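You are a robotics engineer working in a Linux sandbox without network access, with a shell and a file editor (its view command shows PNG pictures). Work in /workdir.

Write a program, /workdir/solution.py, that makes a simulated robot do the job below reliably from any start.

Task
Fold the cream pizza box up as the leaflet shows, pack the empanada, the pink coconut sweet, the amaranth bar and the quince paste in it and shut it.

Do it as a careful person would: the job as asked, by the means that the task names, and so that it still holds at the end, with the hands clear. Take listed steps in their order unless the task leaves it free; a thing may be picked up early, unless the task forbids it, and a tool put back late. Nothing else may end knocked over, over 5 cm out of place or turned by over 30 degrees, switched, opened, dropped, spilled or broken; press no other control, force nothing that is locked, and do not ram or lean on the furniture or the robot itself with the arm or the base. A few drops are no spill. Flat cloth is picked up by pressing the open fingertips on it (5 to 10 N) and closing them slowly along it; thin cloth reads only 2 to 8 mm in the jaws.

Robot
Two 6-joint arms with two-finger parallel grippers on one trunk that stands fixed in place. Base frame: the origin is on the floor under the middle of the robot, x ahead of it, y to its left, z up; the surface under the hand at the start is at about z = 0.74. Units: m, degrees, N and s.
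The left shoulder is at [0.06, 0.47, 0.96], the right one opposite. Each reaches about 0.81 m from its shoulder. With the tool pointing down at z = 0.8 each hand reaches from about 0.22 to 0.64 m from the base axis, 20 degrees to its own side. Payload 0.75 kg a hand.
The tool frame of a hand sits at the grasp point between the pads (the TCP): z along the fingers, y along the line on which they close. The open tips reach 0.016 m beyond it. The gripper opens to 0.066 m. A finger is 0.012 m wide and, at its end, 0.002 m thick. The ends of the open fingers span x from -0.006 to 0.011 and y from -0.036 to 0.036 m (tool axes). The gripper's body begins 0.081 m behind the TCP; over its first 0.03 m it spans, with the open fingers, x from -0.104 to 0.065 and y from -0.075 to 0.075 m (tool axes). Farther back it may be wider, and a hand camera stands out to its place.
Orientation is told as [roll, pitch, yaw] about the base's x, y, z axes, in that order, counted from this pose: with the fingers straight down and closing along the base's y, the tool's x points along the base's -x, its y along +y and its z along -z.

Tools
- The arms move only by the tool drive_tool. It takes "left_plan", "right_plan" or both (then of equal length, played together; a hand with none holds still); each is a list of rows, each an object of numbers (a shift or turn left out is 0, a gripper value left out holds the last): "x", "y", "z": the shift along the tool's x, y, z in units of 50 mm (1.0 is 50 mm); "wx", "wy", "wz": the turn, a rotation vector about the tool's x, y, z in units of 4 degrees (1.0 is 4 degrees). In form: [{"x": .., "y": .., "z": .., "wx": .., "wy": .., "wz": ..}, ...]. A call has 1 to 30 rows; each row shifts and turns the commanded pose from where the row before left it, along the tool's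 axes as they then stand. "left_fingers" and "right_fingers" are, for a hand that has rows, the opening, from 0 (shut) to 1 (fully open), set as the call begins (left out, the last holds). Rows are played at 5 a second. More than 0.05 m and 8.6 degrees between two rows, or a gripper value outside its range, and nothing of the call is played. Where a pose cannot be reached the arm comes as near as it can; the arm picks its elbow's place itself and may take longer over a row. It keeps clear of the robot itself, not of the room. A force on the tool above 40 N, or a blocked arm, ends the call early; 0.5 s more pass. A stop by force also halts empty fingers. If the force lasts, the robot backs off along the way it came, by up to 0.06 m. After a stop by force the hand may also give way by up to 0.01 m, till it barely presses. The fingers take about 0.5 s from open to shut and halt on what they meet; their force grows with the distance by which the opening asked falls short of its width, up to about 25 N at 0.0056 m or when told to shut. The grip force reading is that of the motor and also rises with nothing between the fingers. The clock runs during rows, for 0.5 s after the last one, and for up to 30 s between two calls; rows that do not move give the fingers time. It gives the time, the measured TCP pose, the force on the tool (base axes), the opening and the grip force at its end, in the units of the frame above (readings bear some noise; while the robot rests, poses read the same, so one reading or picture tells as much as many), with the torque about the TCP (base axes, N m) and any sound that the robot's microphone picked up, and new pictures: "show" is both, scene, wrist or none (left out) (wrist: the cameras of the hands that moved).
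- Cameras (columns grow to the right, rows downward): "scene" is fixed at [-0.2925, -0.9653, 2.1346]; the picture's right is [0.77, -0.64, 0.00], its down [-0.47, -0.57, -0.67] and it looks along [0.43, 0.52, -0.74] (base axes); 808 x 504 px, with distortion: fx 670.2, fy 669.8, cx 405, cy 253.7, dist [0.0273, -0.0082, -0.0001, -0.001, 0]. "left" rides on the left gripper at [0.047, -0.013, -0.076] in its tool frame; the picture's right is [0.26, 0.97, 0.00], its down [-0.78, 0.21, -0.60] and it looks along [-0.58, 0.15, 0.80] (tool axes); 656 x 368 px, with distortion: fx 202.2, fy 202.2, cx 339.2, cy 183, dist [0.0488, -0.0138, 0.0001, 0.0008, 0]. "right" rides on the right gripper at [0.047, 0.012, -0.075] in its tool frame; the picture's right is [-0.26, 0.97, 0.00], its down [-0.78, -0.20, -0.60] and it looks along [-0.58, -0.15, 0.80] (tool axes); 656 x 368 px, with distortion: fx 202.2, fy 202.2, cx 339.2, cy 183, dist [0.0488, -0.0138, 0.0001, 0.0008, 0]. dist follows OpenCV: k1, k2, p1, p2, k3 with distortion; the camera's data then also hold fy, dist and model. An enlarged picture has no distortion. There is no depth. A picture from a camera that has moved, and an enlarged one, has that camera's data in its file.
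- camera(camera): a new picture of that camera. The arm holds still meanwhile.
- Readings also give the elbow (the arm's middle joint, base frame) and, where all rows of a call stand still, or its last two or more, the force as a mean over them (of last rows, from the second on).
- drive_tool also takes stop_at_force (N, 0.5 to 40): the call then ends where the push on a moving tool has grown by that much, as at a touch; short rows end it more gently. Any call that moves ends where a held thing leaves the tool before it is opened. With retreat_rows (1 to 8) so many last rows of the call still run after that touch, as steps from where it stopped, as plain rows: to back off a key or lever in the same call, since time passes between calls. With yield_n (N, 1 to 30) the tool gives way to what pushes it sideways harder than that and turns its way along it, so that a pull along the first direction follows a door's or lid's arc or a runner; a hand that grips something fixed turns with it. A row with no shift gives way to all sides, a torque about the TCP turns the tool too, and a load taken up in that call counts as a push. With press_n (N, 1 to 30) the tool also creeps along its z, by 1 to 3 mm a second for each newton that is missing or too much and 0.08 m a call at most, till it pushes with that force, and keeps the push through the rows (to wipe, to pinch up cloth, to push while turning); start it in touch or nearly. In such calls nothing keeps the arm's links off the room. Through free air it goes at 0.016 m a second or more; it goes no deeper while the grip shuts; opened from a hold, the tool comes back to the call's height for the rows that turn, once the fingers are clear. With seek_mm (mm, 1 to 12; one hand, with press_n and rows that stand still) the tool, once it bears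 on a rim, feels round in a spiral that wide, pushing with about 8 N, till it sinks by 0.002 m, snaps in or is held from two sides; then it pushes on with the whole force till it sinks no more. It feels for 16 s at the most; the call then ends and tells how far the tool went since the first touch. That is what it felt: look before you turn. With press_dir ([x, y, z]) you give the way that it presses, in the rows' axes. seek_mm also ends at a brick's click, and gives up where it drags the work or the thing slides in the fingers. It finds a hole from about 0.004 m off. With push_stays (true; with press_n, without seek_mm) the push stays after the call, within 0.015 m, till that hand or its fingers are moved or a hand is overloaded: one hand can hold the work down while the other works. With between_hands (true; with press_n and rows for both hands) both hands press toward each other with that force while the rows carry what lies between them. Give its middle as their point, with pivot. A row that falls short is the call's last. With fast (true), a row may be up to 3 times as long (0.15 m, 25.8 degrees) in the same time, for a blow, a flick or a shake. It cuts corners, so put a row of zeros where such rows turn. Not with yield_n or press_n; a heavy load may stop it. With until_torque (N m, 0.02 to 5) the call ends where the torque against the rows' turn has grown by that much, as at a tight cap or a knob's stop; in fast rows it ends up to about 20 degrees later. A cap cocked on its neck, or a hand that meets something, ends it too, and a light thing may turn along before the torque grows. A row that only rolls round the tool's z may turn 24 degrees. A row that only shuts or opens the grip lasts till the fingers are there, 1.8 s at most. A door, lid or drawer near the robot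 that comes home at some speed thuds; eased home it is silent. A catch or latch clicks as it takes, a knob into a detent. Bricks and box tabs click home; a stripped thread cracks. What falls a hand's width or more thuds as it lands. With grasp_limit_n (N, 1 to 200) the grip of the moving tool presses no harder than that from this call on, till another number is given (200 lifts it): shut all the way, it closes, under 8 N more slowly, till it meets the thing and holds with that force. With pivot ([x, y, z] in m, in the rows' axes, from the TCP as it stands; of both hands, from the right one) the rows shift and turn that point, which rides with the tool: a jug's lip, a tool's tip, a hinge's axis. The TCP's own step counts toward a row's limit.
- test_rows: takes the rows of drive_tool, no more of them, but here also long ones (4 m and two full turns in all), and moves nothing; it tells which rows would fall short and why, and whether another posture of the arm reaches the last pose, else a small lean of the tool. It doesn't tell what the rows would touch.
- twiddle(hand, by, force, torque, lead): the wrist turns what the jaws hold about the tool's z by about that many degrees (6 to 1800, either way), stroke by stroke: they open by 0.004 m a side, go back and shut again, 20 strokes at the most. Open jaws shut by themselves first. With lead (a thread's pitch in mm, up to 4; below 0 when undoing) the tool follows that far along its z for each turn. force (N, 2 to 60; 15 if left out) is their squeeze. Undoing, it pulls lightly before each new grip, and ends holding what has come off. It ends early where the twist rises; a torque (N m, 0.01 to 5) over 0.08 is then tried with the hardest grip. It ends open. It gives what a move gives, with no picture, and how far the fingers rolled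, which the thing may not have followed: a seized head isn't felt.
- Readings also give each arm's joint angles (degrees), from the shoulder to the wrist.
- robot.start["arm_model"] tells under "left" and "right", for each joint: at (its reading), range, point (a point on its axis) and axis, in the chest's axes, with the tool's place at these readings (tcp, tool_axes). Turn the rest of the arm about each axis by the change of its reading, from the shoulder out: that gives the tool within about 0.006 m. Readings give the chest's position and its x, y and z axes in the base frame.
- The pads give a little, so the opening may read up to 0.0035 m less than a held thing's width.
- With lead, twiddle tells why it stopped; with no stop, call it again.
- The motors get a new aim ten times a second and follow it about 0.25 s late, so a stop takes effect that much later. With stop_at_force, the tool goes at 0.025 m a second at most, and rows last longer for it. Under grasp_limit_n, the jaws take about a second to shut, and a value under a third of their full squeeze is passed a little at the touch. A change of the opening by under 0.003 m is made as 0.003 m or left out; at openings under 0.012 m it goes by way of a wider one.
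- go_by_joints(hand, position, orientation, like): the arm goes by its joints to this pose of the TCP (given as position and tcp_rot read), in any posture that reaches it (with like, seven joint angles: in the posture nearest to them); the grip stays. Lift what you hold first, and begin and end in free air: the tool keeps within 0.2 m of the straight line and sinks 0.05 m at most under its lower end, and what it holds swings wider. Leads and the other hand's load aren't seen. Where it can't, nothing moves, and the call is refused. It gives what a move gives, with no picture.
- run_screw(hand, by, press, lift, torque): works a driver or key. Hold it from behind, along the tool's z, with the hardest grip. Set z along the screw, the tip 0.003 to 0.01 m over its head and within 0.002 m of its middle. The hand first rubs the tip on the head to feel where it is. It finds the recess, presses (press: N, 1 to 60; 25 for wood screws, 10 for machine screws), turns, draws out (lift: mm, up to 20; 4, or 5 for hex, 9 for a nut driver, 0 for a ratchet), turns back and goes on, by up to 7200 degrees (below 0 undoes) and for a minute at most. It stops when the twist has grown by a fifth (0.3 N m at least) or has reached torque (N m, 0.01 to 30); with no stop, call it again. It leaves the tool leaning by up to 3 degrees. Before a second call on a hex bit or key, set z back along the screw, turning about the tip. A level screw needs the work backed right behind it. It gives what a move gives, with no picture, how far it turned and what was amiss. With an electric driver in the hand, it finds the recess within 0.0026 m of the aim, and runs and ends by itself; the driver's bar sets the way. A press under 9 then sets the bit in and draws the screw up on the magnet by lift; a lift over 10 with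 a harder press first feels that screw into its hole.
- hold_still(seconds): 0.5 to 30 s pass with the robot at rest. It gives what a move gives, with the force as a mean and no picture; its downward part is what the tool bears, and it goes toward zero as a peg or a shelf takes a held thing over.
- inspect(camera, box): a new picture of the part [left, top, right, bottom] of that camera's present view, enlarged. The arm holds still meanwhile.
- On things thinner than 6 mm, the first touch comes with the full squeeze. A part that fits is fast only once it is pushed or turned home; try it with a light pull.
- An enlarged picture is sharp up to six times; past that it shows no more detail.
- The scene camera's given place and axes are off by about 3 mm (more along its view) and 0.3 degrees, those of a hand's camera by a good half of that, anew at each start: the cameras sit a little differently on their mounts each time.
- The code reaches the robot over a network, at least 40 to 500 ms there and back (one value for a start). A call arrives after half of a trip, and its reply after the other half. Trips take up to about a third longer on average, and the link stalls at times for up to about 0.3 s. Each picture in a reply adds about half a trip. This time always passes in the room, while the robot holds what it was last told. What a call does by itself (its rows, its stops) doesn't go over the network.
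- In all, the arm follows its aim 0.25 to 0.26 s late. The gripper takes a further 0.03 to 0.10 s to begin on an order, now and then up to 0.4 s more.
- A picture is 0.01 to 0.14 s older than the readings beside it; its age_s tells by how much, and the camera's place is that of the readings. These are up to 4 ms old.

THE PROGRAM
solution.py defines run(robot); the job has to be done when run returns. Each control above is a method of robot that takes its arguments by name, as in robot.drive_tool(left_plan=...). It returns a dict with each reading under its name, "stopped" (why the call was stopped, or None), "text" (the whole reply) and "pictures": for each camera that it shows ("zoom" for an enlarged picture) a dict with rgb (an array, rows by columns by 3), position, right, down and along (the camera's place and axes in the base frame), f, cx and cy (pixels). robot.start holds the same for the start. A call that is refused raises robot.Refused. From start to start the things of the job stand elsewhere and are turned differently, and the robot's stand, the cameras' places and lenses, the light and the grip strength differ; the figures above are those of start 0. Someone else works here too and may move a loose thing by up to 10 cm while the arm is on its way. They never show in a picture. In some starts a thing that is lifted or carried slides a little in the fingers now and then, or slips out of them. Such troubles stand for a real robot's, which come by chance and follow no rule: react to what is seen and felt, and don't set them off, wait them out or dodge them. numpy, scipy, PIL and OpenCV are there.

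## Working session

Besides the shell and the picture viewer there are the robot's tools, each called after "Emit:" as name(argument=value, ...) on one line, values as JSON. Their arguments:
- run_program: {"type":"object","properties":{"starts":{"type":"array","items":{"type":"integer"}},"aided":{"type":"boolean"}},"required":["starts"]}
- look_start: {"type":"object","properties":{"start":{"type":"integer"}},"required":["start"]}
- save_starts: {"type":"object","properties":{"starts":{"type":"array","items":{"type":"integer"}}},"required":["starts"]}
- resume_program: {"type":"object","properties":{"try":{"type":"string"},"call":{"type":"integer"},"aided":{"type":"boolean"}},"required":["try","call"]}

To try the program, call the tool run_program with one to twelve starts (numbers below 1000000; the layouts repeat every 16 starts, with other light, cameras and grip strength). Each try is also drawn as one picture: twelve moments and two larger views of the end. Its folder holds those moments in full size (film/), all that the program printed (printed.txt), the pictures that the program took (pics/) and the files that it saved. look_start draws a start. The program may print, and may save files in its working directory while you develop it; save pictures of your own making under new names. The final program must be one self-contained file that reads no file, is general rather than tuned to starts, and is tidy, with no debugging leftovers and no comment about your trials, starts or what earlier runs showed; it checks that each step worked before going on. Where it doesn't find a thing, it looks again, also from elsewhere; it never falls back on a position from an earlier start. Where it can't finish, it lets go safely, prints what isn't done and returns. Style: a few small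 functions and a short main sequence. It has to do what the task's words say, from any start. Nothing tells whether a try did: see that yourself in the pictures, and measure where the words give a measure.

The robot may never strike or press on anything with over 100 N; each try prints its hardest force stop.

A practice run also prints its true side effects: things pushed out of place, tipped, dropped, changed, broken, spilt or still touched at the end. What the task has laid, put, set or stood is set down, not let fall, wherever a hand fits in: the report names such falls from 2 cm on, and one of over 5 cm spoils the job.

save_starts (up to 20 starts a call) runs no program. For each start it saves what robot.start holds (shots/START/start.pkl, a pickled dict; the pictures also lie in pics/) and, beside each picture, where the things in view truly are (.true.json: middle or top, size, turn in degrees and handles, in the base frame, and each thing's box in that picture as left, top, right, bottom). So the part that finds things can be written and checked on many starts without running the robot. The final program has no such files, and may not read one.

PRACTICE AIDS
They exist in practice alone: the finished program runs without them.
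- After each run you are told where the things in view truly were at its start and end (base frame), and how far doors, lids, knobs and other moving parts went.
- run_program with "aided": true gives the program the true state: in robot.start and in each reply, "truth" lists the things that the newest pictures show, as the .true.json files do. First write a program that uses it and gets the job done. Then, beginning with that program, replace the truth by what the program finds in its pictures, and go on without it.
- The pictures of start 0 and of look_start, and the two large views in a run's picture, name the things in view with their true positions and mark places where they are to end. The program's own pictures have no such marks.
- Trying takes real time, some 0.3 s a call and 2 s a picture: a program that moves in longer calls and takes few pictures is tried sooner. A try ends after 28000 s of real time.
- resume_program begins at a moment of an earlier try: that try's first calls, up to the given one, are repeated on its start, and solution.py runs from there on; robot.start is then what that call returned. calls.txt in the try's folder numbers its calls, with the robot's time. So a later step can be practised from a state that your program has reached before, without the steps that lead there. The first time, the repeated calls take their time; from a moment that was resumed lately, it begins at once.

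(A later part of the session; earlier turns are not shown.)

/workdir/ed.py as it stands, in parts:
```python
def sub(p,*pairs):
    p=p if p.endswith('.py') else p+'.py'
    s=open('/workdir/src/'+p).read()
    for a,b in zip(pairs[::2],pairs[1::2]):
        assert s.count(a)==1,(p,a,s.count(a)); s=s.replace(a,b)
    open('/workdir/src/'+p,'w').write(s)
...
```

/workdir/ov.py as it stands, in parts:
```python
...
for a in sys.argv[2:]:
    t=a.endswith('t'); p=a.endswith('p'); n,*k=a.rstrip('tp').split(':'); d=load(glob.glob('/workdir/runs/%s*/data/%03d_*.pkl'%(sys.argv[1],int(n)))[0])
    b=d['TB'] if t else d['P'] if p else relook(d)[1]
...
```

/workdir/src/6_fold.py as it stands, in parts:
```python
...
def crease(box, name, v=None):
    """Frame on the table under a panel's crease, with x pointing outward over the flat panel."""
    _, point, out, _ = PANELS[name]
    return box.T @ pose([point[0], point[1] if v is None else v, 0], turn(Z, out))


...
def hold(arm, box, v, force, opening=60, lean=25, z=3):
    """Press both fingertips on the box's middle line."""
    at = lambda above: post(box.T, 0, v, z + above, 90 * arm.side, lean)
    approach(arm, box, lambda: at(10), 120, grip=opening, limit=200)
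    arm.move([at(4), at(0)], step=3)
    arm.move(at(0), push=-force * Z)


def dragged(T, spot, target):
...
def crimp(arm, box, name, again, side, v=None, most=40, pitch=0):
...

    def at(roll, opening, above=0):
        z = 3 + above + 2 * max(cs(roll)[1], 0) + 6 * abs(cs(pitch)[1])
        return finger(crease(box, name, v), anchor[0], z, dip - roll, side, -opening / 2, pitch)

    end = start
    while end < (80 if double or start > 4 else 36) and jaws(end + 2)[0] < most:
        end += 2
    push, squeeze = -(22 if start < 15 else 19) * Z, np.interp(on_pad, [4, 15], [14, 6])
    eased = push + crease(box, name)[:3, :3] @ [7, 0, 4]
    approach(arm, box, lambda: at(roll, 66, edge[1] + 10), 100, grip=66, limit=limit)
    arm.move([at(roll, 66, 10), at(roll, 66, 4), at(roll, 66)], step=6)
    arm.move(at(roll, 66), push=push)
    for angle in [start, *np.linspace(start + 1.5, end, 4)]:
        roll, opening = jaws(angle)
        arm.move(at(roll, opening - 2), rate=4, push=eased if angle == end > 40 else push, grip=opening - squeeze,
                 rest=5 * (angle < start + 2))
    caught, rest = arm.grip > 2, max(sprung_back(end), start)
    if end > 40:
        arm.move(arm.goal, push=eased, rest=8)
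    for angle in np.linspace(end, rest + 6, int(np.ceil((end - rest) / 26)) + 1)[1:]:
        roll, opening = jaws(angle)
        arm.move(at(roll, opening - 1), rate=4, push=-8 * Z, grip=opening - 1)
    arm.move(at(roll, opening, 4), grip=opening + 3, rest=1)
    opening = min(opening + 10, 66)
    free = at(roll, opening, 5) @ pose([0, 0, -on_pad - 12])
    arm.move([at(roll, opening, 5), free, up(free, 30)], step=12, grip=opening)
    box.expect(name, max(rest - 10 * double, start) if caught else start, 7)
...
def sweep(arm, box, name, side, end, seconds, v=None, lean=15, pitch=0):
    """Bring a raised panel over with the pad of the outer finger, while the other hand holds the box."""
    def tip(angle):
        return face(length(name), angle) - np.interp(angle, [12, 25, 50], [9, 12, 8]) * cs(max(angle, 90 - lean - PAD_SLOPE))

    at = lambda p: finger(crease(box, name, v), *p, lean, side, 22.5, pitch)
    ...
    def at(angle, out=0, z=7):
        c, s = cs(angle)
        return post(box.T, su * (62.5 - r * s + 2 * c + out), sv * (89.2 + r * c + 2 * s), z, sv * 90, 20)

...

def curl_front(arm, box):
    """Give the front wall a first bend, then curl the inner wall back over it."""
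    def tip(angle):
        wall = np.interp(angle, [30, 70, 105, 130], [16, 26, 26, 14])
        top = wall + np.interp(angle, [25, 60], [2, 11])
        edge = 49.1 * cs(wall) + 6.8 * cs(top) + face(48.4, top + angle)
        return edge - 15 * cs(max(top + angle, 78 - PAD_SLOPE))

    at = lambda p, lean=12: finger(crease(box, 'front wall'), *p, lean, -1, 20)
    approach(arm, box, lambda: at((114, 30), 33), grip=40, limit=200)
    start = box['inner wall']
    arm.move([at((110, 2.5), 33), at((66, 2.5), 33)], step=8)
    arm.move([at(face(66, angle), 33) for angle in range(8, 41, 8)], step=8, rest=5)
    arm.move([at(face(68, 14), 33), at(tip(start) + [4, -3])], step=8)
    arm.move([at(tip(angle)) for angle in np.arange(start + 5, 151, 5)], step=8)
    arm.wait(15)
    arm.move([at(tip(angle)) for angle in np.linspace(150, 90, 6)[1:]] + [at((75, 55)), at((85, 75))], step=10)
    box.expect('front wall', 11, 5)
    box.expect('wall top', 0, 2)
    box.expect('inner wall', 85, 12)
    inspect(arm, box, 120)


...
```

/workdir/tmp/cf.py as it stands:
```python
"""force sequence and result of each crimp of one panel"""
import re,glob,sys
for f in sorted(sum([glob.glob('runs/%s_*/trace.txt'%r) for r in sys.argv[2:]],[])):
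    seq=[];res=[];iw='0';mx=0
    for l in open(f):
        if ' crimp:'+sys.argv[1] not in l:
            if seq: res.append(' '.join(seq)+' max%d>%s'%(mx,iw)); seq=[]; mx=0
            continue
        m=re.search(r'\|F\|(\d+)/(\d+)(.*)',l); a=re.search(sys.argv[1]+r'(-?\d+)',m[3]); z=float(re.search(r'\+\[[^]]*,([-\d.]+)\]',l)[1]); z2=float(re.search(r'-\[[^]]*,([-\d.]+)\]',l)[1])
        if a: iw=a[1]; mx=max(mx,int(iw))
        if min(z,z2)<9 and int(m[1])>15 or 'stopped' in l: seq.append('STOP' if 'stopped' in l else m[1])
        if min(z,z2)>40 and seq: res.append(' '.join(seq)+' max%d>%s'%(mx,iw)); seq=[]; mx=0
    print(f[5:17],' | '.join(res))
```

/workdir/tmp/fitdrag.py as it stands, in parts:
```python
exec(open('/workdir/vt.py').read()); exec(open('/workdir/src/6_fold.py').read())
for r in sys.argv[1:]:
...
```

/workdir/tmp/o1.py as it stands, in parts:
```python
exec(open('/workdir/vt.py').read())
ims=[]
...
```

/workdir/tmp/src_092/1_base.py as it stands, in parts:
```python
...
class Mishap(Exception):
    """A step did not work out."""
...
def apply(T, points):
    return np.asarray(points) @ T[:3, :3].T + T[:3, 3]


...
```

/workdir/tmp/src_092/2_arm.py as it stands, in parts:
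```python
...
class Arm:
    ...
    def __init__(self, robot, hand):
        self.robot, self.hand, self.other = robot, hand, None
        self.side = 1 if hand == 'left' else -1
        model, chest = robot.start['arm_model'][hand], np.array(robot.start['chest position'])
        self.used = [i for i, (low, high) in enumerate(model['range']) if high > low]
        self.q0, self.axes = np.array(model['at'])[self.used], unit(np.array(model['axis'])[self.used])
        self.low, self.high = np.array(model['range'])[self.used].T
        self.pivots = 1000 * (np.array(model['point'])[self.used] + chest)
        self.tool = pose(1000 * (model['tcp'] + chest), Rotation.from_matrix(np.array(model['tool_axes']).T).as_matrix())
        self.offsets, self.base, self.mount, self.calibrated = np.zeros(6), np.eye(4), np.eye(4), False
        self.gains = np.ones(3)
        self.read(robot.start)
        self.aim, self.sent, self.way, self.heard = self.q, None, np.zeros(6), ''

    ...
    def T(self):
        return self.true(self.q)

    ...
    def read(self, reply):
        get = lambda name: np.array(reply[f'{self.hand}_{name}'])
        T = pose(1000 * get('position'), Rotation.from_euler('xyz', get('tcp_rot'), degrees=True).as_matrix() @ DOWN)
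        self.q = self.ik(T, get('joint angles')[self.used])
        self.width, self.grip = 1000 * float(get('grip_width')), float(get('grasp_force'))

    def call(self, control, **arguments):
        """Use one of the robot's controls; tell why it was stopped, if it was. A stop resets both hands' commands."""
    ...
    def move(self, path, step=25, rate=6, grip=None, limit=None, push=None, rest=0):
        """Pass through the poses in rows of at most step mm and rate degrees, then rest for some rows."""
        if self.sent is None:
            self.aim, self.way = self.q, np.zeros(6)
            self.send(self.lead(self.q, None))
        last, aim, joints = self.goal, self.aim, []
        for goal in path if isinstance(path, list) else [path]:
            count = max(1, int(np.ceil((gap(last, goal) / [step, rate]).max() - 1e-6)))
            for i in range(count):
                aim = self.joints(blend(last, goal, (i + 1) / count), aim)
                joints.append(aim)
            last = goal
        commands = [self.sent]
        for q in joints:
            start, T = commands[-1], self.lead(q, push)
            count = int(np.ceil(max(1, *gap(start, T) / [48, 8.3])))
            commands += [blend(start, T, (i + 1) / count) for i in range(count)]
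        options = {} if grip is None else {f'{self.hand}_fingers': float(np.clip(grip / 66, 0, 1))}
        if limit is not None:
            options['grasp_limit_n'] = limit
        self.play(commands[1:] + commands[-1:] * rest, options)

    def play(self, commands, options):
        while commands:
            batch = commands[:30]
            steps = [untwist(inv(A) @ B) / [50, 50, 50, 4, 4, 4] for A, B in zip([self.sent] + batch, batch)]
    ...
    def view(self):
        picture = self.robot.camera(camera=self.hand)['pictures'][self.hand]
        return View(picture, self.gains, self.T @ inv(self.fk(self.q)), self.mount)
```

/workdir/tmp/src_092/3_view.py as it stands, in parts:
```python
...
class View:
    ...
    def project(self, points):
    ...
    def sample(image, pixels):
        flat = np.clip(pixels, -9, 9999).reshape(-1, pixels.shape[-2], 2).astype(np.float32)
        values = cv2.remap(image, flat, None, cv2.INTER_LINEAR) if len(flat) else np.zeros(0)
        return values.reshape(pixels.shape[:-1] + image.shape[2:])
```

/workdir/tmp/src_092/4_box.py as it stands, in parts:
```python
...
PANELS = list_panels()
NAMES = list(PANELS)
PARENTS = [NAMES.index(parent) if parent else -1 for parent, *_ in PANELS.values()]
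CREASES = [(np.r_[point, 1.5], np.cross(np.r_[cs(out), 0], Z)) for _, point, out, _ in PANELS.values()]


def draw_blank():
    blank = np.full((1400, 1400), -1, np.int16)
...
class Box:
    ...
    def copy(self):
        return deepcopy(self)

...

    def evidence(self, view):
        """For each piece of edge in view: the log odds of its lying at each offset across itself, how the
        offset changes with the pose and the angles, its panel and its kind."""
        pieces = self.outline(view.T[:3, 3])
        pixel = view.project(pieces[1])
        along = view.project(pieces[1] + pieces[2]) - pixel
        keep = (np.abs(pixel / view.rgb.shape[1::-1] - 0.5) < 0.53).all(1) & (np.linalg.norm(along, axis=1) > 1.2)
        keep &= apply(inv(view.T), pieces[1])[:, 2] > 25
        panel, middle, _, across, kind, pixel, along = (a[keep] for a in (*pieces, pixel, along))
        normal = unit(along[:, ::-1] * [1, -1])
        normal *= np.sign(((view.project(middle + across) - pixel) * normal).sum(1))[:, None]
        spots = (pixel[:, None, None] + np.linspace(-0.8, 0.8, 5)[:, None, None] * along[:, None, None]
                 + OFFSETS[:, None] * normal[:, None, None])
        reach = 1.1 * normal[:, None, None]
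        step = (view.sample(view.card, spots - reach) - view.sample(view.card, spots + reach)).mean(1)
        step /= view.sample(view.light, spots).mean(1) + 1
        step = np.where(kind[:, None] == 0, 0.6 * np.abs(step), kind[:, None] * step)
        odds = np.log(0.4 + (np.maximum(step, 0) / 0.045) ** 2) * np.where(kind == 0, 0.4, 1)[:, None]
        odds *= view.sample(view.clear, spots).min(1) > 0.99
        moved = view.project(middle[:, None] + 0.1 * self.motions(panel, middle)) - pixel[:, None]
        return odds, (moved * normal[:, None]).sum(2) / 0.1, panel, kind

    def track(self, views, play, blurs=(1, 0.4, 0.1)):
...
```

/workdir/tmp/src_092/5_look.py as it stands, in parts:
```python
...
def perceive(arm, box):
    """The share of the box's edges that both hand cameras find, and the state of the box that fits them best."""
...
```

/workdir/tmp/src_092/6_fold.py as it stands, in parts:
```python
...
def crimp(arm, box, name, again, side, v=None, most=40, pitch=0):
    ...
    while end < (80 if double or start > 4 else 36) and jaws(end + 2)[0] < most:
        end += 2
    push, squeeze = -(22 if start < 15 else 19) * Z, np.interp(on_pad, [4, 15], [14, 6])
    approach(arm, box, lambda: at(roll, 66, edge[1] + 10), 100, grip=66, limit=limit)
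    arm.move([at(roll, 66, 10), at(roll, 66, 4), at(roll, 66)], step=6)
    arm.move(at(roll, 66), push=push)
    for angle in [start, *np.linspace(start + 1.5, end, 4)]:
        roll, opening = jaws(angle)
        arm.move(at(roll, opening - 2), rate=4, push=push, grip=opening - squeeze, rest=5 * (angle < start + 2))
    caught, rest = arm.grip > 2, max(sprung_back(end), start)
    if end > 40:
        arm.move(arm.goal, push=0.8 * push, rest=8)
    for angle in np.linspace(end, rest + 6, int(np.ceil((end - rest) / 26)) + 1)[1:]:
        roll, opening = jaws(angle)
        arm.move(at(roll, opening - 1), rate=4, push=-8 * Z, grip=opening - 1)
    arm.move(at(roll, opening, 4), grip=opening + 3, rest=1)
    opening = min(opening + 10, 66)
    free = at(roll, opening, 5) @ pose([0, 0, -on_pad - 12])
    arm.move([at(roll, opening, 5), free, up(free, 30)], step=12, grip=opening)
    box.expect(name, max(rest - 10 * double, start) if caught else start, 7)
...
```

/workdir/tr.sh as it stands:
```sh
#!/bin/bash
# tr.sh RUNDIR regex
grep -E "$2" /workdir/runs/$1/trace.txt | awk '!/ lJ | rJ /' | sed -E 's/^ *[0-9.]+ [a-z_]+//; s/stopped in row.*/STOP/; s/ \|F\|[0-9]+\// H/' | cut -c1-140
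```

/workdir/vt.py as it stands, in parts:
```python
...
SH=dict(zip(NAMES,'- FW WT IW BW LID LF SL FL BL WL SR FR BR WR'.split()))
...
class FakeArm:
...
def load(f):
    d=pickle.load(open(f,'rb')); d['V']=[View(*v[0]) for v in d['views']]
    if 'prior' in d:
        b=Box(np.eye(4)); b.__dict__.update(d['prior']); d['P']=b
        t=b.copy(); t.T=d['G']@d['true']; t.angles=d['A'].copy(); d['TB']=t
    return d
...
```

Emit:
run_program(starts=[249,233,240,256,211,222], aided=true)

```text
start 249: the program ran to its end; ended at 353 s after 180 calls; force stops 0; side effects: sweet box is still touched; picture: runs/099_start249/film.png
truly, at the start (base frame, m): cream pizza box middle [0.399, 0.026, 0.741], turned -8.0 degrees; empanada middle [0.413, -0.248, 0.759], turned 102.0 degrees; cream pizza box inside top [0.399, 0.028, 0.743], turned -8.0 degrees; pink coconut sweet middle [0.496, -0.224, 0.759], turned 12.0 degrees; amaranth bar middle [0.517, -0.325, 0.758], turned 98.0 degrees; quince paste middle [0.436, -0.348, 0.758], turned 106.0 degrees; sweets board middle [0.466, -0.286, 0.744], turned 12.0 degrees; cream pizza box left side middle [0.294, 0.042, 0.741], turned to 0.0 degrees (shut 90.0, open 0.0); cream pizza box left front ear middle [0.278, -0.07, 0.741], turned to -0.0 degrees (shut 90.0, open 0.0); cream pizza box left back ear middle [0.31, 0.151, 0.741], turned to 0.0 degrees (shut 90.0, open 0.0); cream pizza box front wall middle [0.383, -0.084, 0.741], turned to -0.0 degrees (shut 90.0, open 0.0); cream pizza box back wall middle [0.415, 0.136, 0.741], turned to -0.0 degrees (shut 90.0, open 0.0); cream pizza box wall top middle [0.379, -0.112, 0.741], turned to -0.0 degrees (shut 90.0, open 0.0); cream pizza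 box inner wall middle [0.375, -0.139, 0.741], turned to 0.0 degrees (shut 90.0, open 0.0); cream pizza box right side middle [0.504, 0.011, 0.741], turned to 0.0 degrees (shut 90.0, open 0.0); cream pizza box left lid wing middle [0.336, 0.258, 0.741], turned to 0.0 degrees (shut 90.0, open 0.0)
truly, at the end (base frame, m): cream pizza box middle [0.391, 0.041, 0.741], turned 0.0 degrees; empanada middle [0.413, -0.248, 0.759], turned 102.0 degrees; cream pizza box inside top [0.391, 0.043, 0.743], turned 0.0 degrees; pink coconut sweet middle [0.496, -0.224, 0.759], turned 12.0 degrees; amaranth bar middle [0.517, -0.325, 0.758], turned 98.0 degrees; quince paste middle [0.436, -0.348, 0.758], turned 106.0 degrees; cream pizza box back wall middle [0.391, 0.153, 0.741], turned to 0.0 degrees (shut 90.0, open 0.0); cream pizza box inner wall middle [0.39, -0.123, 0.751], turned to 22.5 degrees (shut 90.0, open 0.0); cream pizza box left side middle [0.284, 0.042, 0.742], turned to 0.0 degrees (shut 90.0, open 0.0); cream pizza box left back ear middle [0.285, 0.152, 0.742], turned to 0.0 degrees (shut 90.0, open 0.0); cream pizza box right side middle [0.497, 0.041, 0.742], turned to 0.0 degrees (shut 90.0, open 0.0); cream pizza box right back ear middle [0.497, 0.152, 0.742], turned to 0.0 degrees (shut 90.0, open 0.0); cream pizza box wall top middle [0.39, -0.098, 0.742], turned to 1.0 degrees (shut 90.0, open 0.0); cream pizza box front wall middle [0.39, -0.07, 0.741], turned to -0.0 degrees (shut 90.0, open 0.0); sweets board middle [0.466, -0.286, 0.744], turned 12.0 degrees; cream pizza box lid middle [0.391, 0.259, 0.741], turned to -0.0 degrees (shut 90.0, open 0.0)
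truly, parts that move: cream pizza box left side turns from 90 (shut) to 0 (open) degrees: 0 at the start, 0 to 0 on the way, 0 at the end; cream pizza box left front ear turns from 90 (shut) to 0 (open) degrees: -0 at the start, -0 to -0 on the way, 0 at the end; cream pizza box left back ear turns from 90 (shut) to 0 (open) degrees: 0 at the start, 0 to 0 on the way, 0 at the end; cream pizza box front wall turns from 90 (shut) to 0 (open) degrees: -0 at the start, -0.1 to -0 on the way, -0 at the end; cream pizza box back wall turns from 90 (shut) to 0 (open) degrees: -0 at the start, -0 to -0 on the way, 0 at the end; cream pizza box wall top turns from 90 (shut) to 0 (open) degrees: -0 at the start, -0 to 14.4 on the way, 1 at the end; cream pizza box inner wall turns from 90 (shut) to 0 (open) degrees: 0 at the start, 0 to 48.4 on the way, 22.5 at the end; cream pizza box right side turns from 90 (shut) to 0 (open) degrees: 0 at the start, 0 to 0 on the way, 0 at the end

start 233: the program ran to its end; ended at 304 s after 181 calls; force stops 0; side effects: sweet box is still touched; picture: runs/099_start233/film.png
truly, at the start (base frame, m): cream pizza box middle [0.399, 0.026, 0.741], turned -8.0 degrees; empanada middle [0.413, -0.248, 0.759], turned 102.0 degrees; cream pizza box inside top [0.399, 0.028, 0.743], turned -8.0 degrees; pink coconut sweet middle [0.496, -0.224, 0.759], turned 12.0 degrees; amaranth bar middle [0.517, -0.325, 0.758], turned 98.0 degrees; quince paste middle [0.436, -0.348, 0.758], turned 106.0 degrees; cream pizza box left side middle [0.294, 0.042, 0.741], turned to 0.0 degrees (shut 90.0, open 0.0); cream pizza box left front ear middle [0.278, -0.07, 0.741], turned to -0.0 degrees (shut 90.0, open 0.0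); cream pizza box front wall middle [0.383, -0.084, 0.741], turned to -0.0 degrees (shut 90.0, open 0.0); cream pizza box wall top middle [0.379, -0.112, 0.741], turned to -0.0 degrees (shut 90.0, open 0.0); cream pizza box left back ear middle [0.31, 0.151, 0.741], turned to 0.0 degrees (shut 90.0, open 0.0); sweets board middle [0.466, -0.286, 0.744], turned 12.0 degrees; cream pizza box inner wall middle [0.375, -0.139, 0.741], turned to 0.0 degrees (shut 90.0, open 0.0); cream pizza box back wall middle [0.415, 0.136, 0.741], turned to -0.0 degrees (shut 90.0, open 0.0); cream pizza box right side middle [0.504, 0.011, 0.741], turned to 0.0 degrees (shut 90.0, open 0.0); cream pizza box right front ear middle [0.487, -0.101, 0.741], turned to -0.0 degrees (shut 90.0, open 0.0)
truly, at the end (base frame, m): cream pizza box middle [0.388, 0.044, 0.741], turned 0.0 degrees; empanada middle [0.413, -0.248, 0.759], turned 102.0 degrees; cream pizza box inside top [0.388, 0.045, 0.743], turned 0.0 degrees; pink coconut sweet middle [0.496, -0.224, 0.759], turned 12.0 degrees; amaranth bar middle [0.517, -0.325, 0.758], turned 98.0 degrees; quince paste middle [0.436, -0.348, 0.758], turned 106.0 degrees; cream pizza box back wall middle [0.387, 0.155, 0.742], turned to 0.0 degrees (shut 90.0, open 0.0); cream pizza box inner wall middle [0.389, -0.121, 0.751], turned to 23.0 degrees (shut 90.0, open 0.0); cream pizza box right side middle [0.494, 0.044, 0.742], turned to 0.0 degrees (shut 90.0, open 0.0); cream pizza box left side middle [0.282, 0.043, 0.742], turned to 0.0 degrees (shut 90.0, open 0.0); cream pizza box right back ear middle [0.493, 0.155, 0.742], turned to 0.0 degrees (shut 90.0, open 0.0); cream pizza box left back ear middle [0.281, 0.154, 0.742],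 turned to 0.0 degrees (shut 90.0, open 0.0); cream pizza box wall top middle [0.389, -0.096, 0.742], turned to 0.4 degrees (shut 90.0, open 0.0); cream pizza box front wall middle [0.388, -0.068, 0.741], turned to -0.0 degrees (shut 90.0, open 0.0); sweets board middle [0.466, -0.286, 0.744], turned 12.0 degrees; cream pizza box lid middle [0.387, 0.261, 0.742], turned to -0.0 degrees (shut 90.0, open 0.0)
truly, parts that move: cream pizza box left side turns from 90 (shut) to 0 (open) degrees: 0 at the start, 0 to 0 on the way, 0 at the end; cream pizza box left front ear turns from 90 (shut) to 0 (open) degrees: -0 at the start, -0 to -0 on the way, 0 at the end; cream pizza box front wall turns from 90 (shut) to 0 (open) degrees: -0 at the start, -0.1 to -0 on the way, -0 at the end; cream pizza box wall top turns from 90 (shut) to 0 (open) degrees: -0 at the start, -0 to 13.9 on the way, 0.4 at the end; cream pizza box left back ear turns from 90 (shut) to 0 (open) degrees: 0 at the start, 0 to 0 on the way, 0 at the end; cream pizza box inner wall turns from 90 (shut) to 0 (open) degrees: 0 at the start, 0 to 49.2 on the way, 23 at the end; cream pizza box back wall turns from 90 (shut) to 0 (open) degrees: -0 at the start, -0 to -0 on the way, 0 at the end; cream pizza box right side turns from 90 (shut) to 0 (open) degrees: 0 at the start, 0 to 0 on the way, 0 at the end

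start 240: the program ran to its end; ended at 372 s after 191 calls; force stops 0; side effects: sweet box is still touched; picture: runs/099_start240/film.png
truly, at the start (base frame, m): cream pizza box middle [0.457, 0.025, 0.741], turned -22.0 degrees; empanada middle [0.49, -0.38, 0.759], turned -95.0 degrees; cream pizza box inside top [0.458, 0.026, 0.743], turned -22.0 degrees; pink coconut sweet middle [0.404, -0.38, 0.759], turned 175.0 degrees; amaranth bar middle [0.413, -0.277, 0.758], turned -99.0 degrees; quince paste middle [0.497, -0.278, 0.758], turned -91.0 degrees; cream pizza box left front ear middle [0.317, -0.039, 0.741], turned to -0.0 degrees (shut 90.0, open 0.0); cream pizza box left side middle [0.359, 0.065, 0.741], turned to 0.0 degrees (shut 90.0, open 0.0); cream pizza box front wall middle [0.415, -0.078, 0.741], turned to -0.0 degrees (shut 90.0, open 0.0); cream pizza box wall top middle [0.404, -0.104, 0.741], turned to -0.0 degrees (shut 90.0, open 0.0); cream pizza box inner wall middle [0.394, -0.129, 0.741], turned to 0.0 degrees (shut 90.0, open 0.0); cream pizza box left back ear middle [0.402, 0.167, 0.741], turned to 0.0 degrees (shut 90.0, open 0.0); cream pizza box right front ear middle [0.513, -0.12, 0.741], turned to -0.0 degrees (shut 90.0, open 0.0); sweets board middle [0.45, -0.329, 0.744], turned 175.0 degrees; cream pizza box back wall middle [0.5, 0.128, 0.741], turned to -0.0 degrees (shut 90.0, open 0.0); cream pizza box right side middle [0.556, -0.016, 0.741], turned to 0.0 degrees (shut 90.0, open 0.0)
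truly, at the end (base frame, m): cream pizza box middle [0.402, 0.056, 0.741], turned 1.0 degrees; empanada middle [0.49, -0.38, 0.759], turned -95.0 degrees; cream pizza box inside top [0.402, 0.057, 0.743], turned 1.0 degrees; pink coconut sweet middle [0.404, -0.38, 0.759], turned 175.0 degrees; amaranth bar middle [0.413, -0.277, 0.758], turned -99.0 degrees; quince paste middle [0.497, -0.278, 0.758], turned -91.0 degrees; cream pizza box back wall middle [0.399, 0.167, 0.741], turned to 0.0 degrees (shut 90.0, open 0.0); cream pizza box inner wall middle [0.405, -0.109, 0.751], turned to 22.6 degrees (shut 90.0, open 0.0); cream pizza box left side middle [0.295, 0.053, 0.742], turned to 0.0 degrees (shut 90.0, open 0.0); cream pizza box left back ear middle [0.293, 0.164, 0.742], turned to 0.0 degrees (shut 90.0, open 0.0); cream pizza box right side middle [0.508, 0.058, 0.742], turned to 0.0 degrees (shut 90.0, open 0.0); cream pizza box right back ear middle [0.505, 0.169, 0.742], turned to 0.0 degrees (shut 90.0, open 0.0); cream pizza box wall top middle [0.405, -0.083, 0.742], turned to 0.3 degrees (shut 90.0, open 0.0); cream pizza box front wall middle [0.404, -0.056, 0.741], turned to -0.0 degrees (shut 90.0, open 0.0); cream pizza box lid middle [0.397, 0.273, 0.742], turned to -0.0 degrees (shut 90.0, open 0.0); cream pizza box left front ear middle [0.298, -0.059, 0.742], turned to 0.0 degrees (shut 90.0, open 0.0)
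truly, parts that move: cream pizza box left front ear turns from 90 (shut) to 0 (open) degrees: -0 at the start, -0 to -0 on the way, 0 at the end; cream pizza box left side turns from 90 (shut) to 0 (open) degrees: 0 at the start, 0 to 0 on the way, 0 at the end; cream pizza box front wall turns from 90 (shut) to 0 (open) degrees: -0 at the start, -0.1 to -0 on the way, -0 at the end; cream pizza box wall top turns from 90 (shut) to 0 (open) degrees: -0 at the start, -0 to 14.4 on the way, 0.3 at the end; cream pizza box inner wall turns from 90 (shut) to 0 (open) degrees: 0 at the start, 0 to 47.9 on the way, 22.6 at the end; cream pizza box left back ear turns from 90 (shut) to 0 (open) degrees: 0 at the start, 0 to 0 on the way, 0 at the end; cream pizza box right front ear turns from 90 (shut) to 0 (open) degrees: -0 at the start, -0 to -0 on the way, 0 at the end; cream pizza box back wall turns from 90 (shut) to 0 (open) degrees: -0 at the start, -0 to -0 on the way, 0 at the end

start 256: the program ran to its end; ended at 396 s after 206 calls; force stops 0; side effects: sweet box is still touched; picture: runs/099_start256/film.png
truly, at the start (base frame, m): cream pizza box middle [0.457, 0.025, 0.741], turned -22.0 degrees; empanada middle [0.49, -0.38, 0.759], turned -95.0 degrees; cream pizza box inside top [0.458, 0.026, 0.743], turned -22.0 degrees; pink coconut sweet middle [0.404, -0.38, 0.759], turned 175.0 degrees; amaranth bar middle [0.413, -0.277, 0.758], turned -99.0 degrees; quince paste middle [0.497, -0.278, 0.758], turned -91.0 degrees; cream pizza box left front ear middle [0.317, -0.039, 0.741], turned to -0.0 degrees (shut 90.0, open 0.0); cream pizza box left side middle [0.359, 0.065, 0.741], turned to 0.0 degrees (shut 90.0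, open 0.0); cream pizza box front wall middle [0.415, -0.078, 0.741], turned to -0.0 degrees (shut 90.0, open 0.0); cream pizza box wall top middle [0.404, -0.104, 0.741], turned to -0.0 degrees (shut 90.0, open 0.0); cream pizza box inner wall middle [0.394, -0.129, 0.741], turned to 0.0 degrees (shut 90.0, open 0.0); cream pizza box left back ear middle [0.402, 0.167, 0.741], turned to 0.0 degrees (shut 90.0, open 0.0); cream pizza box right front ear middle [0.513, -0.12, 0.741], turned to -0.0 degrees (shut 90.0, open 0.0); cream pizza box back wall middle [0.5, 0.128, 0.741], turned to -0.0 degrees (shut 90.0, open 0.0); cream pizza box right side middle [0.556, -0.016, 0.741], turned to 0.0 degrees (shut 90.0, open 0.0); sweets board middle [0.45, -0.329, 0.744], turned 175.0 degrees
truly, at the end (base frame, m): cream pizza box middle [0.396, 0.049, 0.741], turned 1.0 degrees; empanada middle [0.49, -0.38, 0.759], turned -95.0 degrees; cream pizza box inside top [0.396, 0.051, 0.743], turned 1.0 degrees; pink coconut sweet middle [0.404, -0.38, 0.759], turned 175.0 degrees; amaranth bar middle [0.413, -0.277, 0.758], turned -99.0 degrees; quince paste middle [0.497, -0.278, 0.758], turned -91.0 degrees; cream pizza box back wall middle [0.395, 0.161, 0.741], turned to 0.0 degrees (shut 90.0, open 0.0); cream pizza box inner wall middle [0.398, -0.115, 0.751], turned to 23.2 degrees (shut 90.0, open 0.0); cream pizza box left side middle [0.29, 0.048, 0.742], turned to 0.0 degrees (shut 90.0, open 0.0); cream pizza box left back ear middle [0.289, 0.159, 0.742], turned to 0.0 degrees (shut 90.0, open 0.0); cream pizza box right side middle [0.502, 0.051, 0.742], turned to 0.0 degrees (shut 90.0, open 0.0); cream pizza box right back ear middle [0.5, 0.161, 0.742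], turned to 0.0 degrees (shut 90.0, open 0.0); cream pizza box wall top middle [0.398, -0.09, 0.742], turned to 0.3 degrees (shut 90.0, open 0.0); cream pizza box front wall middle [0.397, -0.062, 0.741], turned to -0.0 degrees (shut 90.0, open 0.0); cream pizza box lid middle [0.393, 0.267, 0.742], turned to -0.0 degrees (shut 90.0, open 0.0); cream pizza box left front ear middle [0.291, -0.064, 0.742], turned to 0.0 degrees (shut 90.0, open 0.0)
truly, parts that move: cream pizza box left front ear turns from 90 (shut) to 0 (open) degrees: -0 at the start, -0 to -0 on the way, 0 at the end; cream pizza box left side turns from 90 (shut) to 0 (open) degrees: 0 at the start, 0 to 0 on the way, 0 at the end; cream pizza box front wall turns from 90 (shut) to 0 (open) degrees: -0 at the start, -0.1 to -0 on the way, -0 at the end; cream pizza box wall top turns from 90 (shut) to 0 (open) degrees: -0 at the start, -0 to 13.5 on the way, 0.3 at the end; cream pizza box inner wall turns from 90 (shut) to 0 (open) degrees: 0 at the start, 0 to 49.4 on the way, 23.2 at the end; cream pizza box left back ear turns from 90 (shut) to 0 (open) degrees: 0 at the start, 0 to 0 on the way, 0 at the end; cream pizza box right front ear turns from 90 (shut) to 0 (open) degrees: -0 at the start, -0 to -0 on the way, 0 at the end; cream pizza box back wall turns from 90 (shut) to 0 (open) degrees: -0 at the start, -0 to -0 on the way, 0 at the end

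start 211: the program ran to its end; ended at 306 s after 190 calls; force stops 0; side effects: sweet box is still touched; picture: runs/099_start211/film.png
truly, at the start (base frame, m): cream pizza box middle [0.431, 0.072, 0.741], turned 29.0 degrees; empanada middle [0.427, -0.345, 0.759], turned -157.0 degrees; cream pizza box inside top [0.43, 0.074, 0.743], turned 29.0 degrees; pink coconut sweet middle [0.387, -0.268, 0.759], turned 113.0 degrees; amaranth bar middle [0.482, -0.228, 0.758], turned -161.0 degrees; quince paste middle [0.521, -0.303, 0.758], turned -153.0 degrees; sweets board middle [0.454, -0.285, 0.744], turned 113.0 degrees; cream pizza box left side middle [0.338, 0.021, 0.741], turned to 0.0 degrees (shut 90.0, open 0.0); cream pizza box left back ear middle [0.285, 0.118, 0.741], turned to 0.0 degrees (shut 90.0, open 0.0); cream pizza box back wall middle [0.377, 0.17, 0.741], turned to -0.0 degrees (shut 90.0, open 0.0); cream pizza box left front ear middle [0.393, -0.078, 0.741], turned to -0.0 degrees (shut 90.0, open 0.0); cream pizza box front wall middle [0.485, -0.025, 0.741], turned to -0.0 degrees (shut 90.0, open 0.0); cream pizza box wall top middle [0.498, -0.05, 0.741], turned to -0.0 degrees (shut 90.0, open 0.0); cream pizza box right side middle [0.524, 0.124, 0.741], turned to 0.0 degrees (shut 90.0, open 0.0); cream pizza box left lid wing middle [0.24, 0.219, 0.741], turned to 0.0 degrees (shut 90.0, open 0.0); cream pizza box inner wall middle [0.512, -0.074, 0.741], turned to 0.0 degrees (shut 90.0, open 0.0)
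truly, at the end (base frame, m): cream pizza box middle [0.382, 0.046, 0.741], turned -1.0 degrees; empanada middle [0.427, -0.345, 0.759], turned -157.0 degrees; cream pizza box inside top [0.382, 0.048, 0.743], turned -1.0 degrees; pink coconut sweet middle [0.387, -0.268, 0.759], turned 113.0 degrees; amaranth bar middle [0.482, -0.228, 0.758], turned -161.0 degrees; quince paste middle [0.521, -0.303, 0.758], turned -153.0 degrees; cream pizza box back wall middle [0.383, 0.158, 0.741], turned to 0.0 degrees (shut 90.0, open 0.0); cream pizza box inner wall middle [0.381, -0.118, 0.751], turned to 23.1 degrees (shut 90.0, open 0.0); cream pizza box left side middle [0.276, 0.047, 0.742], turned to 0.0 degrees (shut 90.0, open 0.0); cream pizza box left back ear middle [0.277, 0.158, 0.742], turned to 0.0 degrees (shut 90.0, open 0.0); cream pizza box right side middle [0.489, 0.045, 0.742], turned to 0.0 degrees (shut 90.0, open 0.0); cream pizza box right back ear middle [0.489, 0.156, 0.742], turned to 0.0 degrees (shut 90.0, open 0.0); cream pizza box wall top middle [0.381, -0.093, 0.742], turned to 0.7 degrees (shut 90.0, open 0.0); cream pizza box front wall middle [0.381, -0.065, 0.741], turned to -0.0 degrees (shut 90.0, open 0.0); sweets board middle [0.454, -0.285, 0.744], turned 113.0 degrees; cream pizza box lid middle [0.384, 0.264, 0.741], turned to -0.0 degrees (shut 90.0, open 0.0)
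truly, parts that move: cream pizza box left side turns from 90 (shut) to 0 (open) degrees: 0 at the start, 0 to 0 on the way, 0 at the end; cream pizza box left back ear turns from 90 (shut) to 0 (open) degrees: 0 at the start, 0 to 0 on the way, 0 at the end; cream pizza box back wall turns from 90 (shut) to 0 (open) degrees: -0 at the start, -0 to -0 on the way, 0 at the end; cream pizza box left front ear turns from 90 (shut) to 0 (open) degrees: -0 at the start, -0 to -0 on the way, 0 at the end; cream pizza box front wall turns from 90 (shut) to 0 (open) degrees: -0 at the start, -0.1 to -0 on the way, -0 at the end; cream pizza box wall top turns from 90 (shut) to 0 (open) degrees: -0 at the start, -0 to 13.9 on the way, 0.7 at the end; cream pizza box right side turns from 90 (shut) to 0 (open) degrees: 0 at the start, 0 to 0 on the way, 0 at the end; cream pizza box left lid wing turns from 90 (shut) to 0 (open) degrees: 0 at the start, 0 to 0.1 on the way, 0.1 at the end

start 222: the program ran to its end; ended at 286 s after 165 calls; force stops 0; side effects: sweet box is still touched; picture: runs/099_start222/film.png
truly, at the start (base frame, m): cream pizza box middle [0.423, 0.105, 0.741], turned -15.0 degrees; empanada middle [0.554, -0.321, 0.759], turned -60.0 degrees; cream pizza box inside top [0.423, 0.107, 0.743], turned -15.0 degrees; pink coconut sweet middle [0.482, -0.37, 0.759], turned -150.0 degrees; amaranth bar middle [0.432, -0.28, 0.758], turned -64.0 degrees; quince paste middle [0.501, -0.233, 0.758], turned -56.0 degrees; cream pizza box left front ear middle [0.291, 0.025, 0.741], turned to -0.0 degrees (shut 90.0, open 0.0); cream pizza box left side middle [0.321, 0.133, 0.741], turned to 0.0 degrees (shut 90.0, open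 0.0); cream pizza box front wall middle [0.394, -0.002, 0.741], turned to -0.0 degrees (shut 90.0, open 0.0); cream pizza box wall top middle [0.386, -0.029, 0.741], turned to -0.0 degrees (shut 90.0, open 0.0); cream pizza box inner wall middle [0.379, -0.056, 0.741], turned to 0.0 degrees (shut 90.0, open 0.0); cream pizza box right front ear middle [0.496, -0.031, 0.741], turned to -0.0 degrees (shut 90.0, open 0.0); cream pizza box left back ear middle [0.35, 0.24, 0.741], turned to 0.0 degrees (shut 90.0, open 0.0); cream pizza box right side middle [0.525, 0.077, 0.741], turned to 0.0 degrees (shut 90.0, open 0.0); cream pizza box back wall middle [0.452, 0.212, 0.741], turned to -0.0 degrees (shut 90.0, open 0.0); sweets board middle [0.492, -0.301, 0.744], turned -150.0 degrees
truly, at the end (base frame, m): cream pizza box middle [0.384, 0.053, 0.741], turned 1.0 degrees; empanada middle [0.554, -0.321, 0.759], turned -60.0 degrees; cream pizza box inside top [0.384, 0.055, 0.743], turned 1.0 degrees; pink coconut sweet middle [0.482, -0.37, 0.759], turned -150.0 degrees; amaranth bar middle [0.432, -0.28, 0.758], turned -64.0 degrees; quince paste middle [0.501, -0.233, 0.758], turned -56.0 degrees; cream pizza box back wall middle [0.383, 0.164, 0.742], turned to 0.0 degrees (shut 90.0, open 0.0); cream pizza box inner wall middle [0.385, -0.112, 0.751], turned to 23.8 degrees (shut 90.0, open 0.0); cream pizza box left side middle [0.277, 0.052, 0.742], turned to 0.0 degrees (shut 90.0, open 0.0); cream pizza box right side middle [0.49, 0.054, 0.742], turned to 0.0 degrees (shut 90.0, open 0.0); cream pizza box left back ear middle [0.277, 0.163, 0.742], turned to 0.0 degrees (shut 90.0, open 0.0); cream pizza box right back ear middle [0.489, 0.164, 0.742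], turned to 0.0 degrees (shut 90.0, open 0.0); cream pizza box wall top middle [0.385, -0.086, 0.742], turned to 0.4 degrees (shut 90.0, open 0.0); cream pizza box front wall middle [0.385, -0.058, 0.741], turned to -0.0 degrees (shut 90.0, open 0.0); cream pizza box lid middle [0.382, 0.27, 0.742], turned to -0.0 degrees (shut 90.0, open 0.0); cream pizza box left front ear middle [0.279, -0.061, 0.742], turned to 0.0 degrees (shut 90.0, open 0.0)
truly, parts that move: cream pizza box left front ear turns from 90 (shut) to 0 (open) degrees: -0 at the start, -0 to -0 on the way, 0 at the end; cream pizza box left side turns from 90 (shut) to 0 (open) degrees: 0 at the start, 0 to 0 on the way, 0 at the end; cream pizza box front wall turns from 90 (shut) to 0 (open) degrees: -0 at the start, -0.1 to -0 on the way, -0 at the end; cream pizza box wall top turns from 90 (shut) to 0 (open) degrees: -0 at the start, -0 to 13.4 on the way, 0.4 at the end; cream pizza box inner wall turns from 90 (shut) to 0 (open) degrees: 0 at the start, -0.1 to 50.7 on the way, 23.8 at the end; cream pizza box right front ear turns from 90 (shut) to 0 (open) degrees: -0 at the start, -0 to -0 on the way, 0 at the end; cream pizza box left back ear turns from 90 (shut) to 0 (open) degrees: 0 at the start, 0 to 0 on the way, 0 at the end; cream pizza box right side turns from 90 (shut) to 0 (open) degrees: 0 at the start, 0 to 0 on the way, 0 at the end
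```

```bash
cd /workdir && cp tmp/solution_092.py solution.py; python3 tmp/cf.py IW 099 | cut -c1-220; grep -h 'crimp:IW' runs/099_*/log.txt | cut -c1-100 | head -30
```

```text
099_start211 22 23 26 27 35 25 22 max35>13 | 20 21 23 25 31 25 24 max49>23
099_start222 21 29 24 26 31 23 21 max34>13 | 23 23 23 24 33 30 28 max51>24
099_start233 21 28 26 29 33 27 25 max35>13 | 22 23 24 30 37 31 22 max48>23
099_start240 22 28 28 28 32 24 18 max34>14 | 20 20 21 24 31 29 27 17 max48>23
099_start249 25 29 24 27 31 26 24 max33>13 | 21 23 20 27 30 29 26 max48>22
099_start256 25 29 25 26 30 16 max32>12 | 21 21 22 26 29 30 28 max49>23
17 crimp:IW IW13
19 crimp:IW IW23
13 crimp:IW IW13
15 crimp:IW IW24
15 crimp:IW IW13
17 crimp:IW IW23
17 crimp:IW IW14
19 crimp:IW IW23
15 crimp:IW IW13
17 crimp:IW IW22
19 crimp:IW IW12
21 crimp:IW IW23
```

```bash
cd /workdir && for s in 249 240 256; do ./tr.sh 093_start$s 'curl_front' | cut -c1-130; echo; done; for f in runs/08[02]_*/trace.txt runs/093*/trace.txt; do echo -n "${f:5:12} "; grep -E 'crimp:IW|curl_front' $f | grep -oE 'curl_front|IW-?[0-9]+ ' | uniq | tr -d '\n' | sed -E 's/.*(IW[0-9]+ )curl_front(.*)/&/; s/curl_front/c/g' | awk '{s=$0; i=index(s,"c"); print substr(s,i-5)}' | sed 's/cIW/ /g' | cut -c1-60; done | paste - -
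```

```text
:734 r1 +[102,-52,93.7] -[62,-53,93.8] w40.8 g0 F[-2,-2,-5] H20  
:734 r21 +[-1,-168,106.5] -[-1,-202,84.3] w40.8 g0 F[11,8,-4] H20  
:738 r3 +[-1,-169,51.8] -[-1,-203,29.7] w40.8 g0 F[2,2,5] H20  
:1011 r10 +[3,-123,24.2] -[3,-157,1.7] w41.1 g1 F[-8,-9,6] H19 FW2 IW34 
:1012 r14 +[0,-109,60.3] -[0,-144,37.8] w41.4 g1 F[-2,-3,-8] H19 FW26 WT4 IW37 
:1013 r8 +[-1,-132,45.9] -[-1,-172,37.2] w40.8 g0 F[-9,-10,2] H19 FW13 WT2 IW32 
:1014 r24 +[1,-72,32.2] -[1,-112,23.8] w41.1 g1 F[-10,-14,6] H20 FW8 WT10 IW142 FL80 FR80 
:1015 rW +[2,-70,30.8] -[2,-110,22.2] w41.1 g1 F[-4,-6,4] H19 WT9 IW146 
:1016 r13 +[-0,-134,81.2] -[-0,-174,72.7] w40.8 g0 F[10,11,-5] H19 FW10 WT2 IW87 FL78 FR79 
:745 r2 +[1,-134,107.4] -[1,-174,99.0] w40.8 g0 F[-2,-1,-7] H19  

:734 r1 +[103,-51,94.3] -[63,-51,94.4] w40.1 g0 F[-3,-2,-6] H15  
:734 r21 +[-0,-168,105.5] -[-1,-202,83.8] w40.1 g0 F[12,8,-5] H17  
:738 r3 +[-2,-168,52.0] -[-2,-201,30.2] w40.1 g0 F[3,2,4] H16  
:1011 r10 +[-2,-121,23.7] -[-2,-155,2.0] w40.3 g1 F[-9,-9,5] H17 FW4 WT3 IW32 
:1012 r14 +[-3,-108,59.1] -[-3,-143,37.3] w40.9 g1 F[-2,-4,-9] H17 FW26 WT5 IW34 
:1013 r8 +[-2,-136,41.9] -[-2,-175,33.5] w40.1 g0 F[-11,-10,2] H18 FW12 WT2 IW28 
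:1014 r25 +[0,-71,32.2] -[0,-110,23.9] w40.5 g1 F[-10,-15,6] H17 FW9 WT10 IW142 FL81 FR81 
:1015 rW +[1,-68,31.5] -[1,-108,23.2] w40.7 g2 F[-4,-7,4] H17 WT9 IW146 
:1016 r13 +[-1,-134,84.1] -[-1,-173,75.8] w40.1 g0 F[11,11,-4] H18 FW7 WT-1 IW70 FL78 FR80 
:745 r2 +[-1,-134,107.9] -[-1,-173,99.6] w40.1 g0 F[-2,-1,-8] H17  

:734 r1 +[101,-52,96.9] -[61,-52,96.7] w39.5 g0 F[-1,-0,-6] H21  
:734 r21 +[-0,-167,107.3] -[-0,-200,85.9] w39.5 g0 F[12,8,-4] H19  
:738 r3 +[1,-168,52.7] -[1,-201,31.2] w39.5 g0 F[4,2,4] H17  
:1011 r10 +[1,-121,24.8] -[1,-154,3.4] w39.5 g1 F[-10,-9,5] H17 FW3 WT2 IW36 
:1012 r14 +[1,-107,59.9] -[0,-141,38.4] w40.3 g1 F[-3,-4,-8] H19 FW28 WT4 IW39 
:1013 r8 +[0,-131,47.1] -[0,-170,38.7] w39.5 g0 F[-11,-10,2] H18 FW14 WT2 IW33 
:1014 r24 +[2,-70,32.8] -[2,-109,24.5] w39.9 g1 F[-10,-16,6] H19 FW11 WT11 IW143 FL82 
:1015 rW +[3,-67,32.4] -[3,-106,23.9] w39.9 g1 F[-5,-6,4] H18 WT9 IW146 
:1016 r13 +[1,-133,83.8] -[0,-172,75.4] w39.5 g0 F[11,11,-5] H19 FW8 WT-1 IW70 FL80 
:745 r2 +[1,-134,108.7] -[1,-173,100.6] w39.5 g0 F[-3,-2,-7] H20  

080_start142 IW29  34  36  31  137  142  84 c	080_start143 IW28  36  43  34  141  146  70 c
080_start145 IW32  35  44  35  143  147  74 c	080_start147 IW30  36  37  32  147  150  90 c
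080_start148 IW32  37  32  144  147  88 c	080_start149 IW23  30  31  26  139  143  86 c
080_start150 IW32  36  38  33  144  148  71 c	080_start90/ IW31  39  35  146  150  72 c
080_start91/ IW24  30  33  25  146  150  90 c	080_start93/ IW31  36  40  34  142  146  87 c
080_start96/ IW33  36  38  34  145  148  84 c	080_start98/ IW29  33  36  31  137  142  85 c
082_start202 IW33  37  38  34  145  149  89 c	082_start204 IW28  36  39  33  145  148  71 c
082_start208 IW35  38  40  35  146  150  88 c	082_start209 IW24  34  36  30  145  148  87 c
082_start211 IW49  32  35  28  141  145  87 c	082_start212 IW33  37  34  146  149  72 c
082_start213 IW26  32  34  28  138  142  84  134  88  86  70 c	082_start214 IW30  34  36  30  145  149  72 c
082_start215 IW31  36  39  34  147  151  90 c	082_start220 IW32  35  38  34  146  149  89 c
082_start221 IW32  39  41  36  142  146  70 c	082_start222 IW30  34  39  31  141  145  70 c
093_start208 IW26  35  39  32  147  150  72 c	093_start233 IW33  36  40  35  144  148  88 c
093_start240 IW26  32  34  28  142  146  70 c	093_start249 IW31  34  37  32  142  146  87 c
093_start256 IW33  36  39  33  143  146  70 c	093_start265 IW25  30  34  28  141  145  86 c
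```

```bash
cd /workdir && cp tmp/src_092/6_fold.py src/6_fold.py && cat > tmp/e.py <<'E'
from ed import *
sub('6_fold.py', '''    push, squeeze = -(22 if start < 15 else 19) * Z, np.interp(on_pad, [4, 15], [14, 6])
''', '''    push, squeeze = -(22 if start < 15 else 19) * Z, np.interp(on_pad, [4, 15], [14, 6])
    eased = push + (end > 40) * crease(box, name)[:3, :3] @ [5.5, 0, 3.5]
''', '''        arm.move(at(roll, opening - 2), rate=4, push=push, grip=opening - squeeze, rest=5 * (angle < start + 2))
''', '''        arm.move(at(roll, opening - 2), rate=4, push=eased if roll > most / 2 else push, grip=opening - squeeze,
                 rest=5 * (angle < start + 2))
''', 'arm.move(arm.goal, push=0.8 * push, rest=8)', 'arm.move(arm.goal, push=eased, rest=8)',
'''    arm.move(at(0), push=-force * Z)
''', '''    arm.move(at(0), push=-force * Z)
    arm.holding = arm.sent
''', '''    def tip(angle):
        wall = np.interp(angle, [30, 70, 105, 130], [16, 26, 26, 14])
''', '''    def tip(angle, wall=None):
        wall = wall or np.interp(angle, [30, 70, 105, 130], [16, 26, 26, 14])
''', '''    arm.move([at(tip(angle)) for angle in np.linspace(150, 90, 6)[1:]] + [at((75, 55)), at((85, 75))], step=10)
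''', '''    arm.move([at(tip(angle, 11)) for angle in np.linspace(150, 90, 6)[1:]] + [at((64, 50)), at((68, 75)), at((85, 80))], step=10)
''')
sub('2_arm.py', "self.aim, self.sent, self.way, self.heard = self.q, None, np.zeros(6), ''", "self.aim, self.sent, self.holding, self.way, self.heard = self.q, None, False, np.zeros(6), ''",
"        self.width, self.grip = 1000 * float(get('grip_width')), float(get('grasp_force'))\n",
"        self.width, self.grip = 1000 * float(get('grip_width')), float(get('grasp_force'))\n        self.force = np.linalg.norm(get('ft_force'))\n",
'''        self.play(commands[1:] + commands[-1:] * rest, options)
''', '''        self.play(commands[1:] + commands[-1:] * rest, options)
        if self.other.sent is self.other.holding and self.other.force < 5:
            self.sent = self.other.sent = None
            raise Mishap(f'the {self.other.hand} hand has lost its hold')
''')
sub('4_box.py', '''        odds *= view.sample(view.clear, spots).min(1) > 0.99
''', '''        odds *= view.sample(view.clear, spots).min(1) > 0.99
        ears = np.isin(panel, FRONT_EARS)
        odds[ears] *= view.sample(self.slots(view), spots[ears]).max(1) == 0
''', '''    def evidence(self, view):
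''', '''    def slots(self, view):
        """A mask of the floor's slots in a picture: they look like the front ears seen edge on."""
        mask = np.zeros_like(view.clear)
        for side in (-1, 1):
            corners = view.project(apply(self.T, SLOT * [side, 1, 1]))
            cv2.fillPoly(mask, [np.round(corners.clip(-9999, 9999)).astype(np.int32)], 1)
        return mask

    def evidence(self, view):
''', '''for _, point, out, _ in PANELS.values()]
''', '''for _, point, out, _ in PANELS.values()]
FRONT_EARS = [i for i, name in enumerate(NAMES) if 'front ear' in name]
SLOT = np.array([(25, -84.5, 3), (64.5, -84.5, 3), (64.5, -77, 3), (25, -77, 3)])
''')
E
PYTHONPATH=. python3 tmp/e.py
cat > tmp/au.py <<'E'
"""audit: au.py RUN -> (a) tracker error after each action; (b) whether an action that did nothing would be noticed"""
exec(open('/workdir/vt.py').read())
import collections
res=collections.defaultdict(list)
for run in sorted(glob.glob('/workdir/runs/%s*/data'%sys.argv[1])):
    fs=sorted(glob.glob(run+'/*_look.pkl')); prev=None
    for f in fs:
        raw=pickle.load(open(f,'rb'))
        if not re.search(sys.argv[2],raw['tag']): prev=None; continue
        d=load(f); W=d['P'].working
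        if prev is not None and prev['tag']==d['tag'] and W:
            i=NAMES.index(W[-1])
            if d['P'].doubts[i]>=4 and abs(d['A'][i]-prev['A'][i])>4:
                go=lambda dd,b: perceive(FakeArm(dd['V'][0],FakeArm(dd['V'][1])),b)[1].angles[i]
                a=go(d,d['P'].copy())
                b=d['P'].copy(); b.T=prev['P'].T.copy(); n=go(prev,b)
                res[d['tag']+' '+SH[W[-1]]].append('%d/%d;%d/%d'%(a,d['A'][i],n,prev['A'][i]))
        prev=d
for k,v in res.items(): print(k,'  '.join(v))
E
python3 tmp/au.py 093 'turn_ear|curl|crimp'
```

```text
crimp:SR SR 10/10;1/0  10/11;0/0  9/10;0/0  11/12;1/0  10/11;1/0  8/9;0/0
crimp:SL SL 10/10;2/0  10/10;2/0  11/11;2/0  11/12;2/0  11/11;2/0  8/10;0/0
turn_ear:left BL 75/74;0/0  77/76;0/0  79/78;0/0  78/78;-1/0  78/76;0/0  77/77;-1/0
turn_ear:righ BR 78/76;-1/-1  78/76;0/0  79/78;0/0  78/77;0/0  79/78;-1/-6  77/77;-1/-1
crimp:IW IW 14/14;3/0  23/25;17/14  29/33;21/22  25/25;13/12  12/15;3/0  29/31;17/15  28/32;22/23  24/25;14/12
turn_ear:left FL 78/78;-7/-8  77/78;-9/-10  77/78;-11/-11  77/78;-5/-6  79/80;-12/-12  79/79;-6/-6
turn_ear:righ FR 77/78;-5/-6  79/79;-9/-10  79/79;-7/-7  77/79;-9/-10  79/81;2/-12  79/79;-7/-8
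curl_front IW 79/72;19/25  83/87;27/33  78/70;20/25  85/87;32/31  70/70;31/32  69/86;29/25
```

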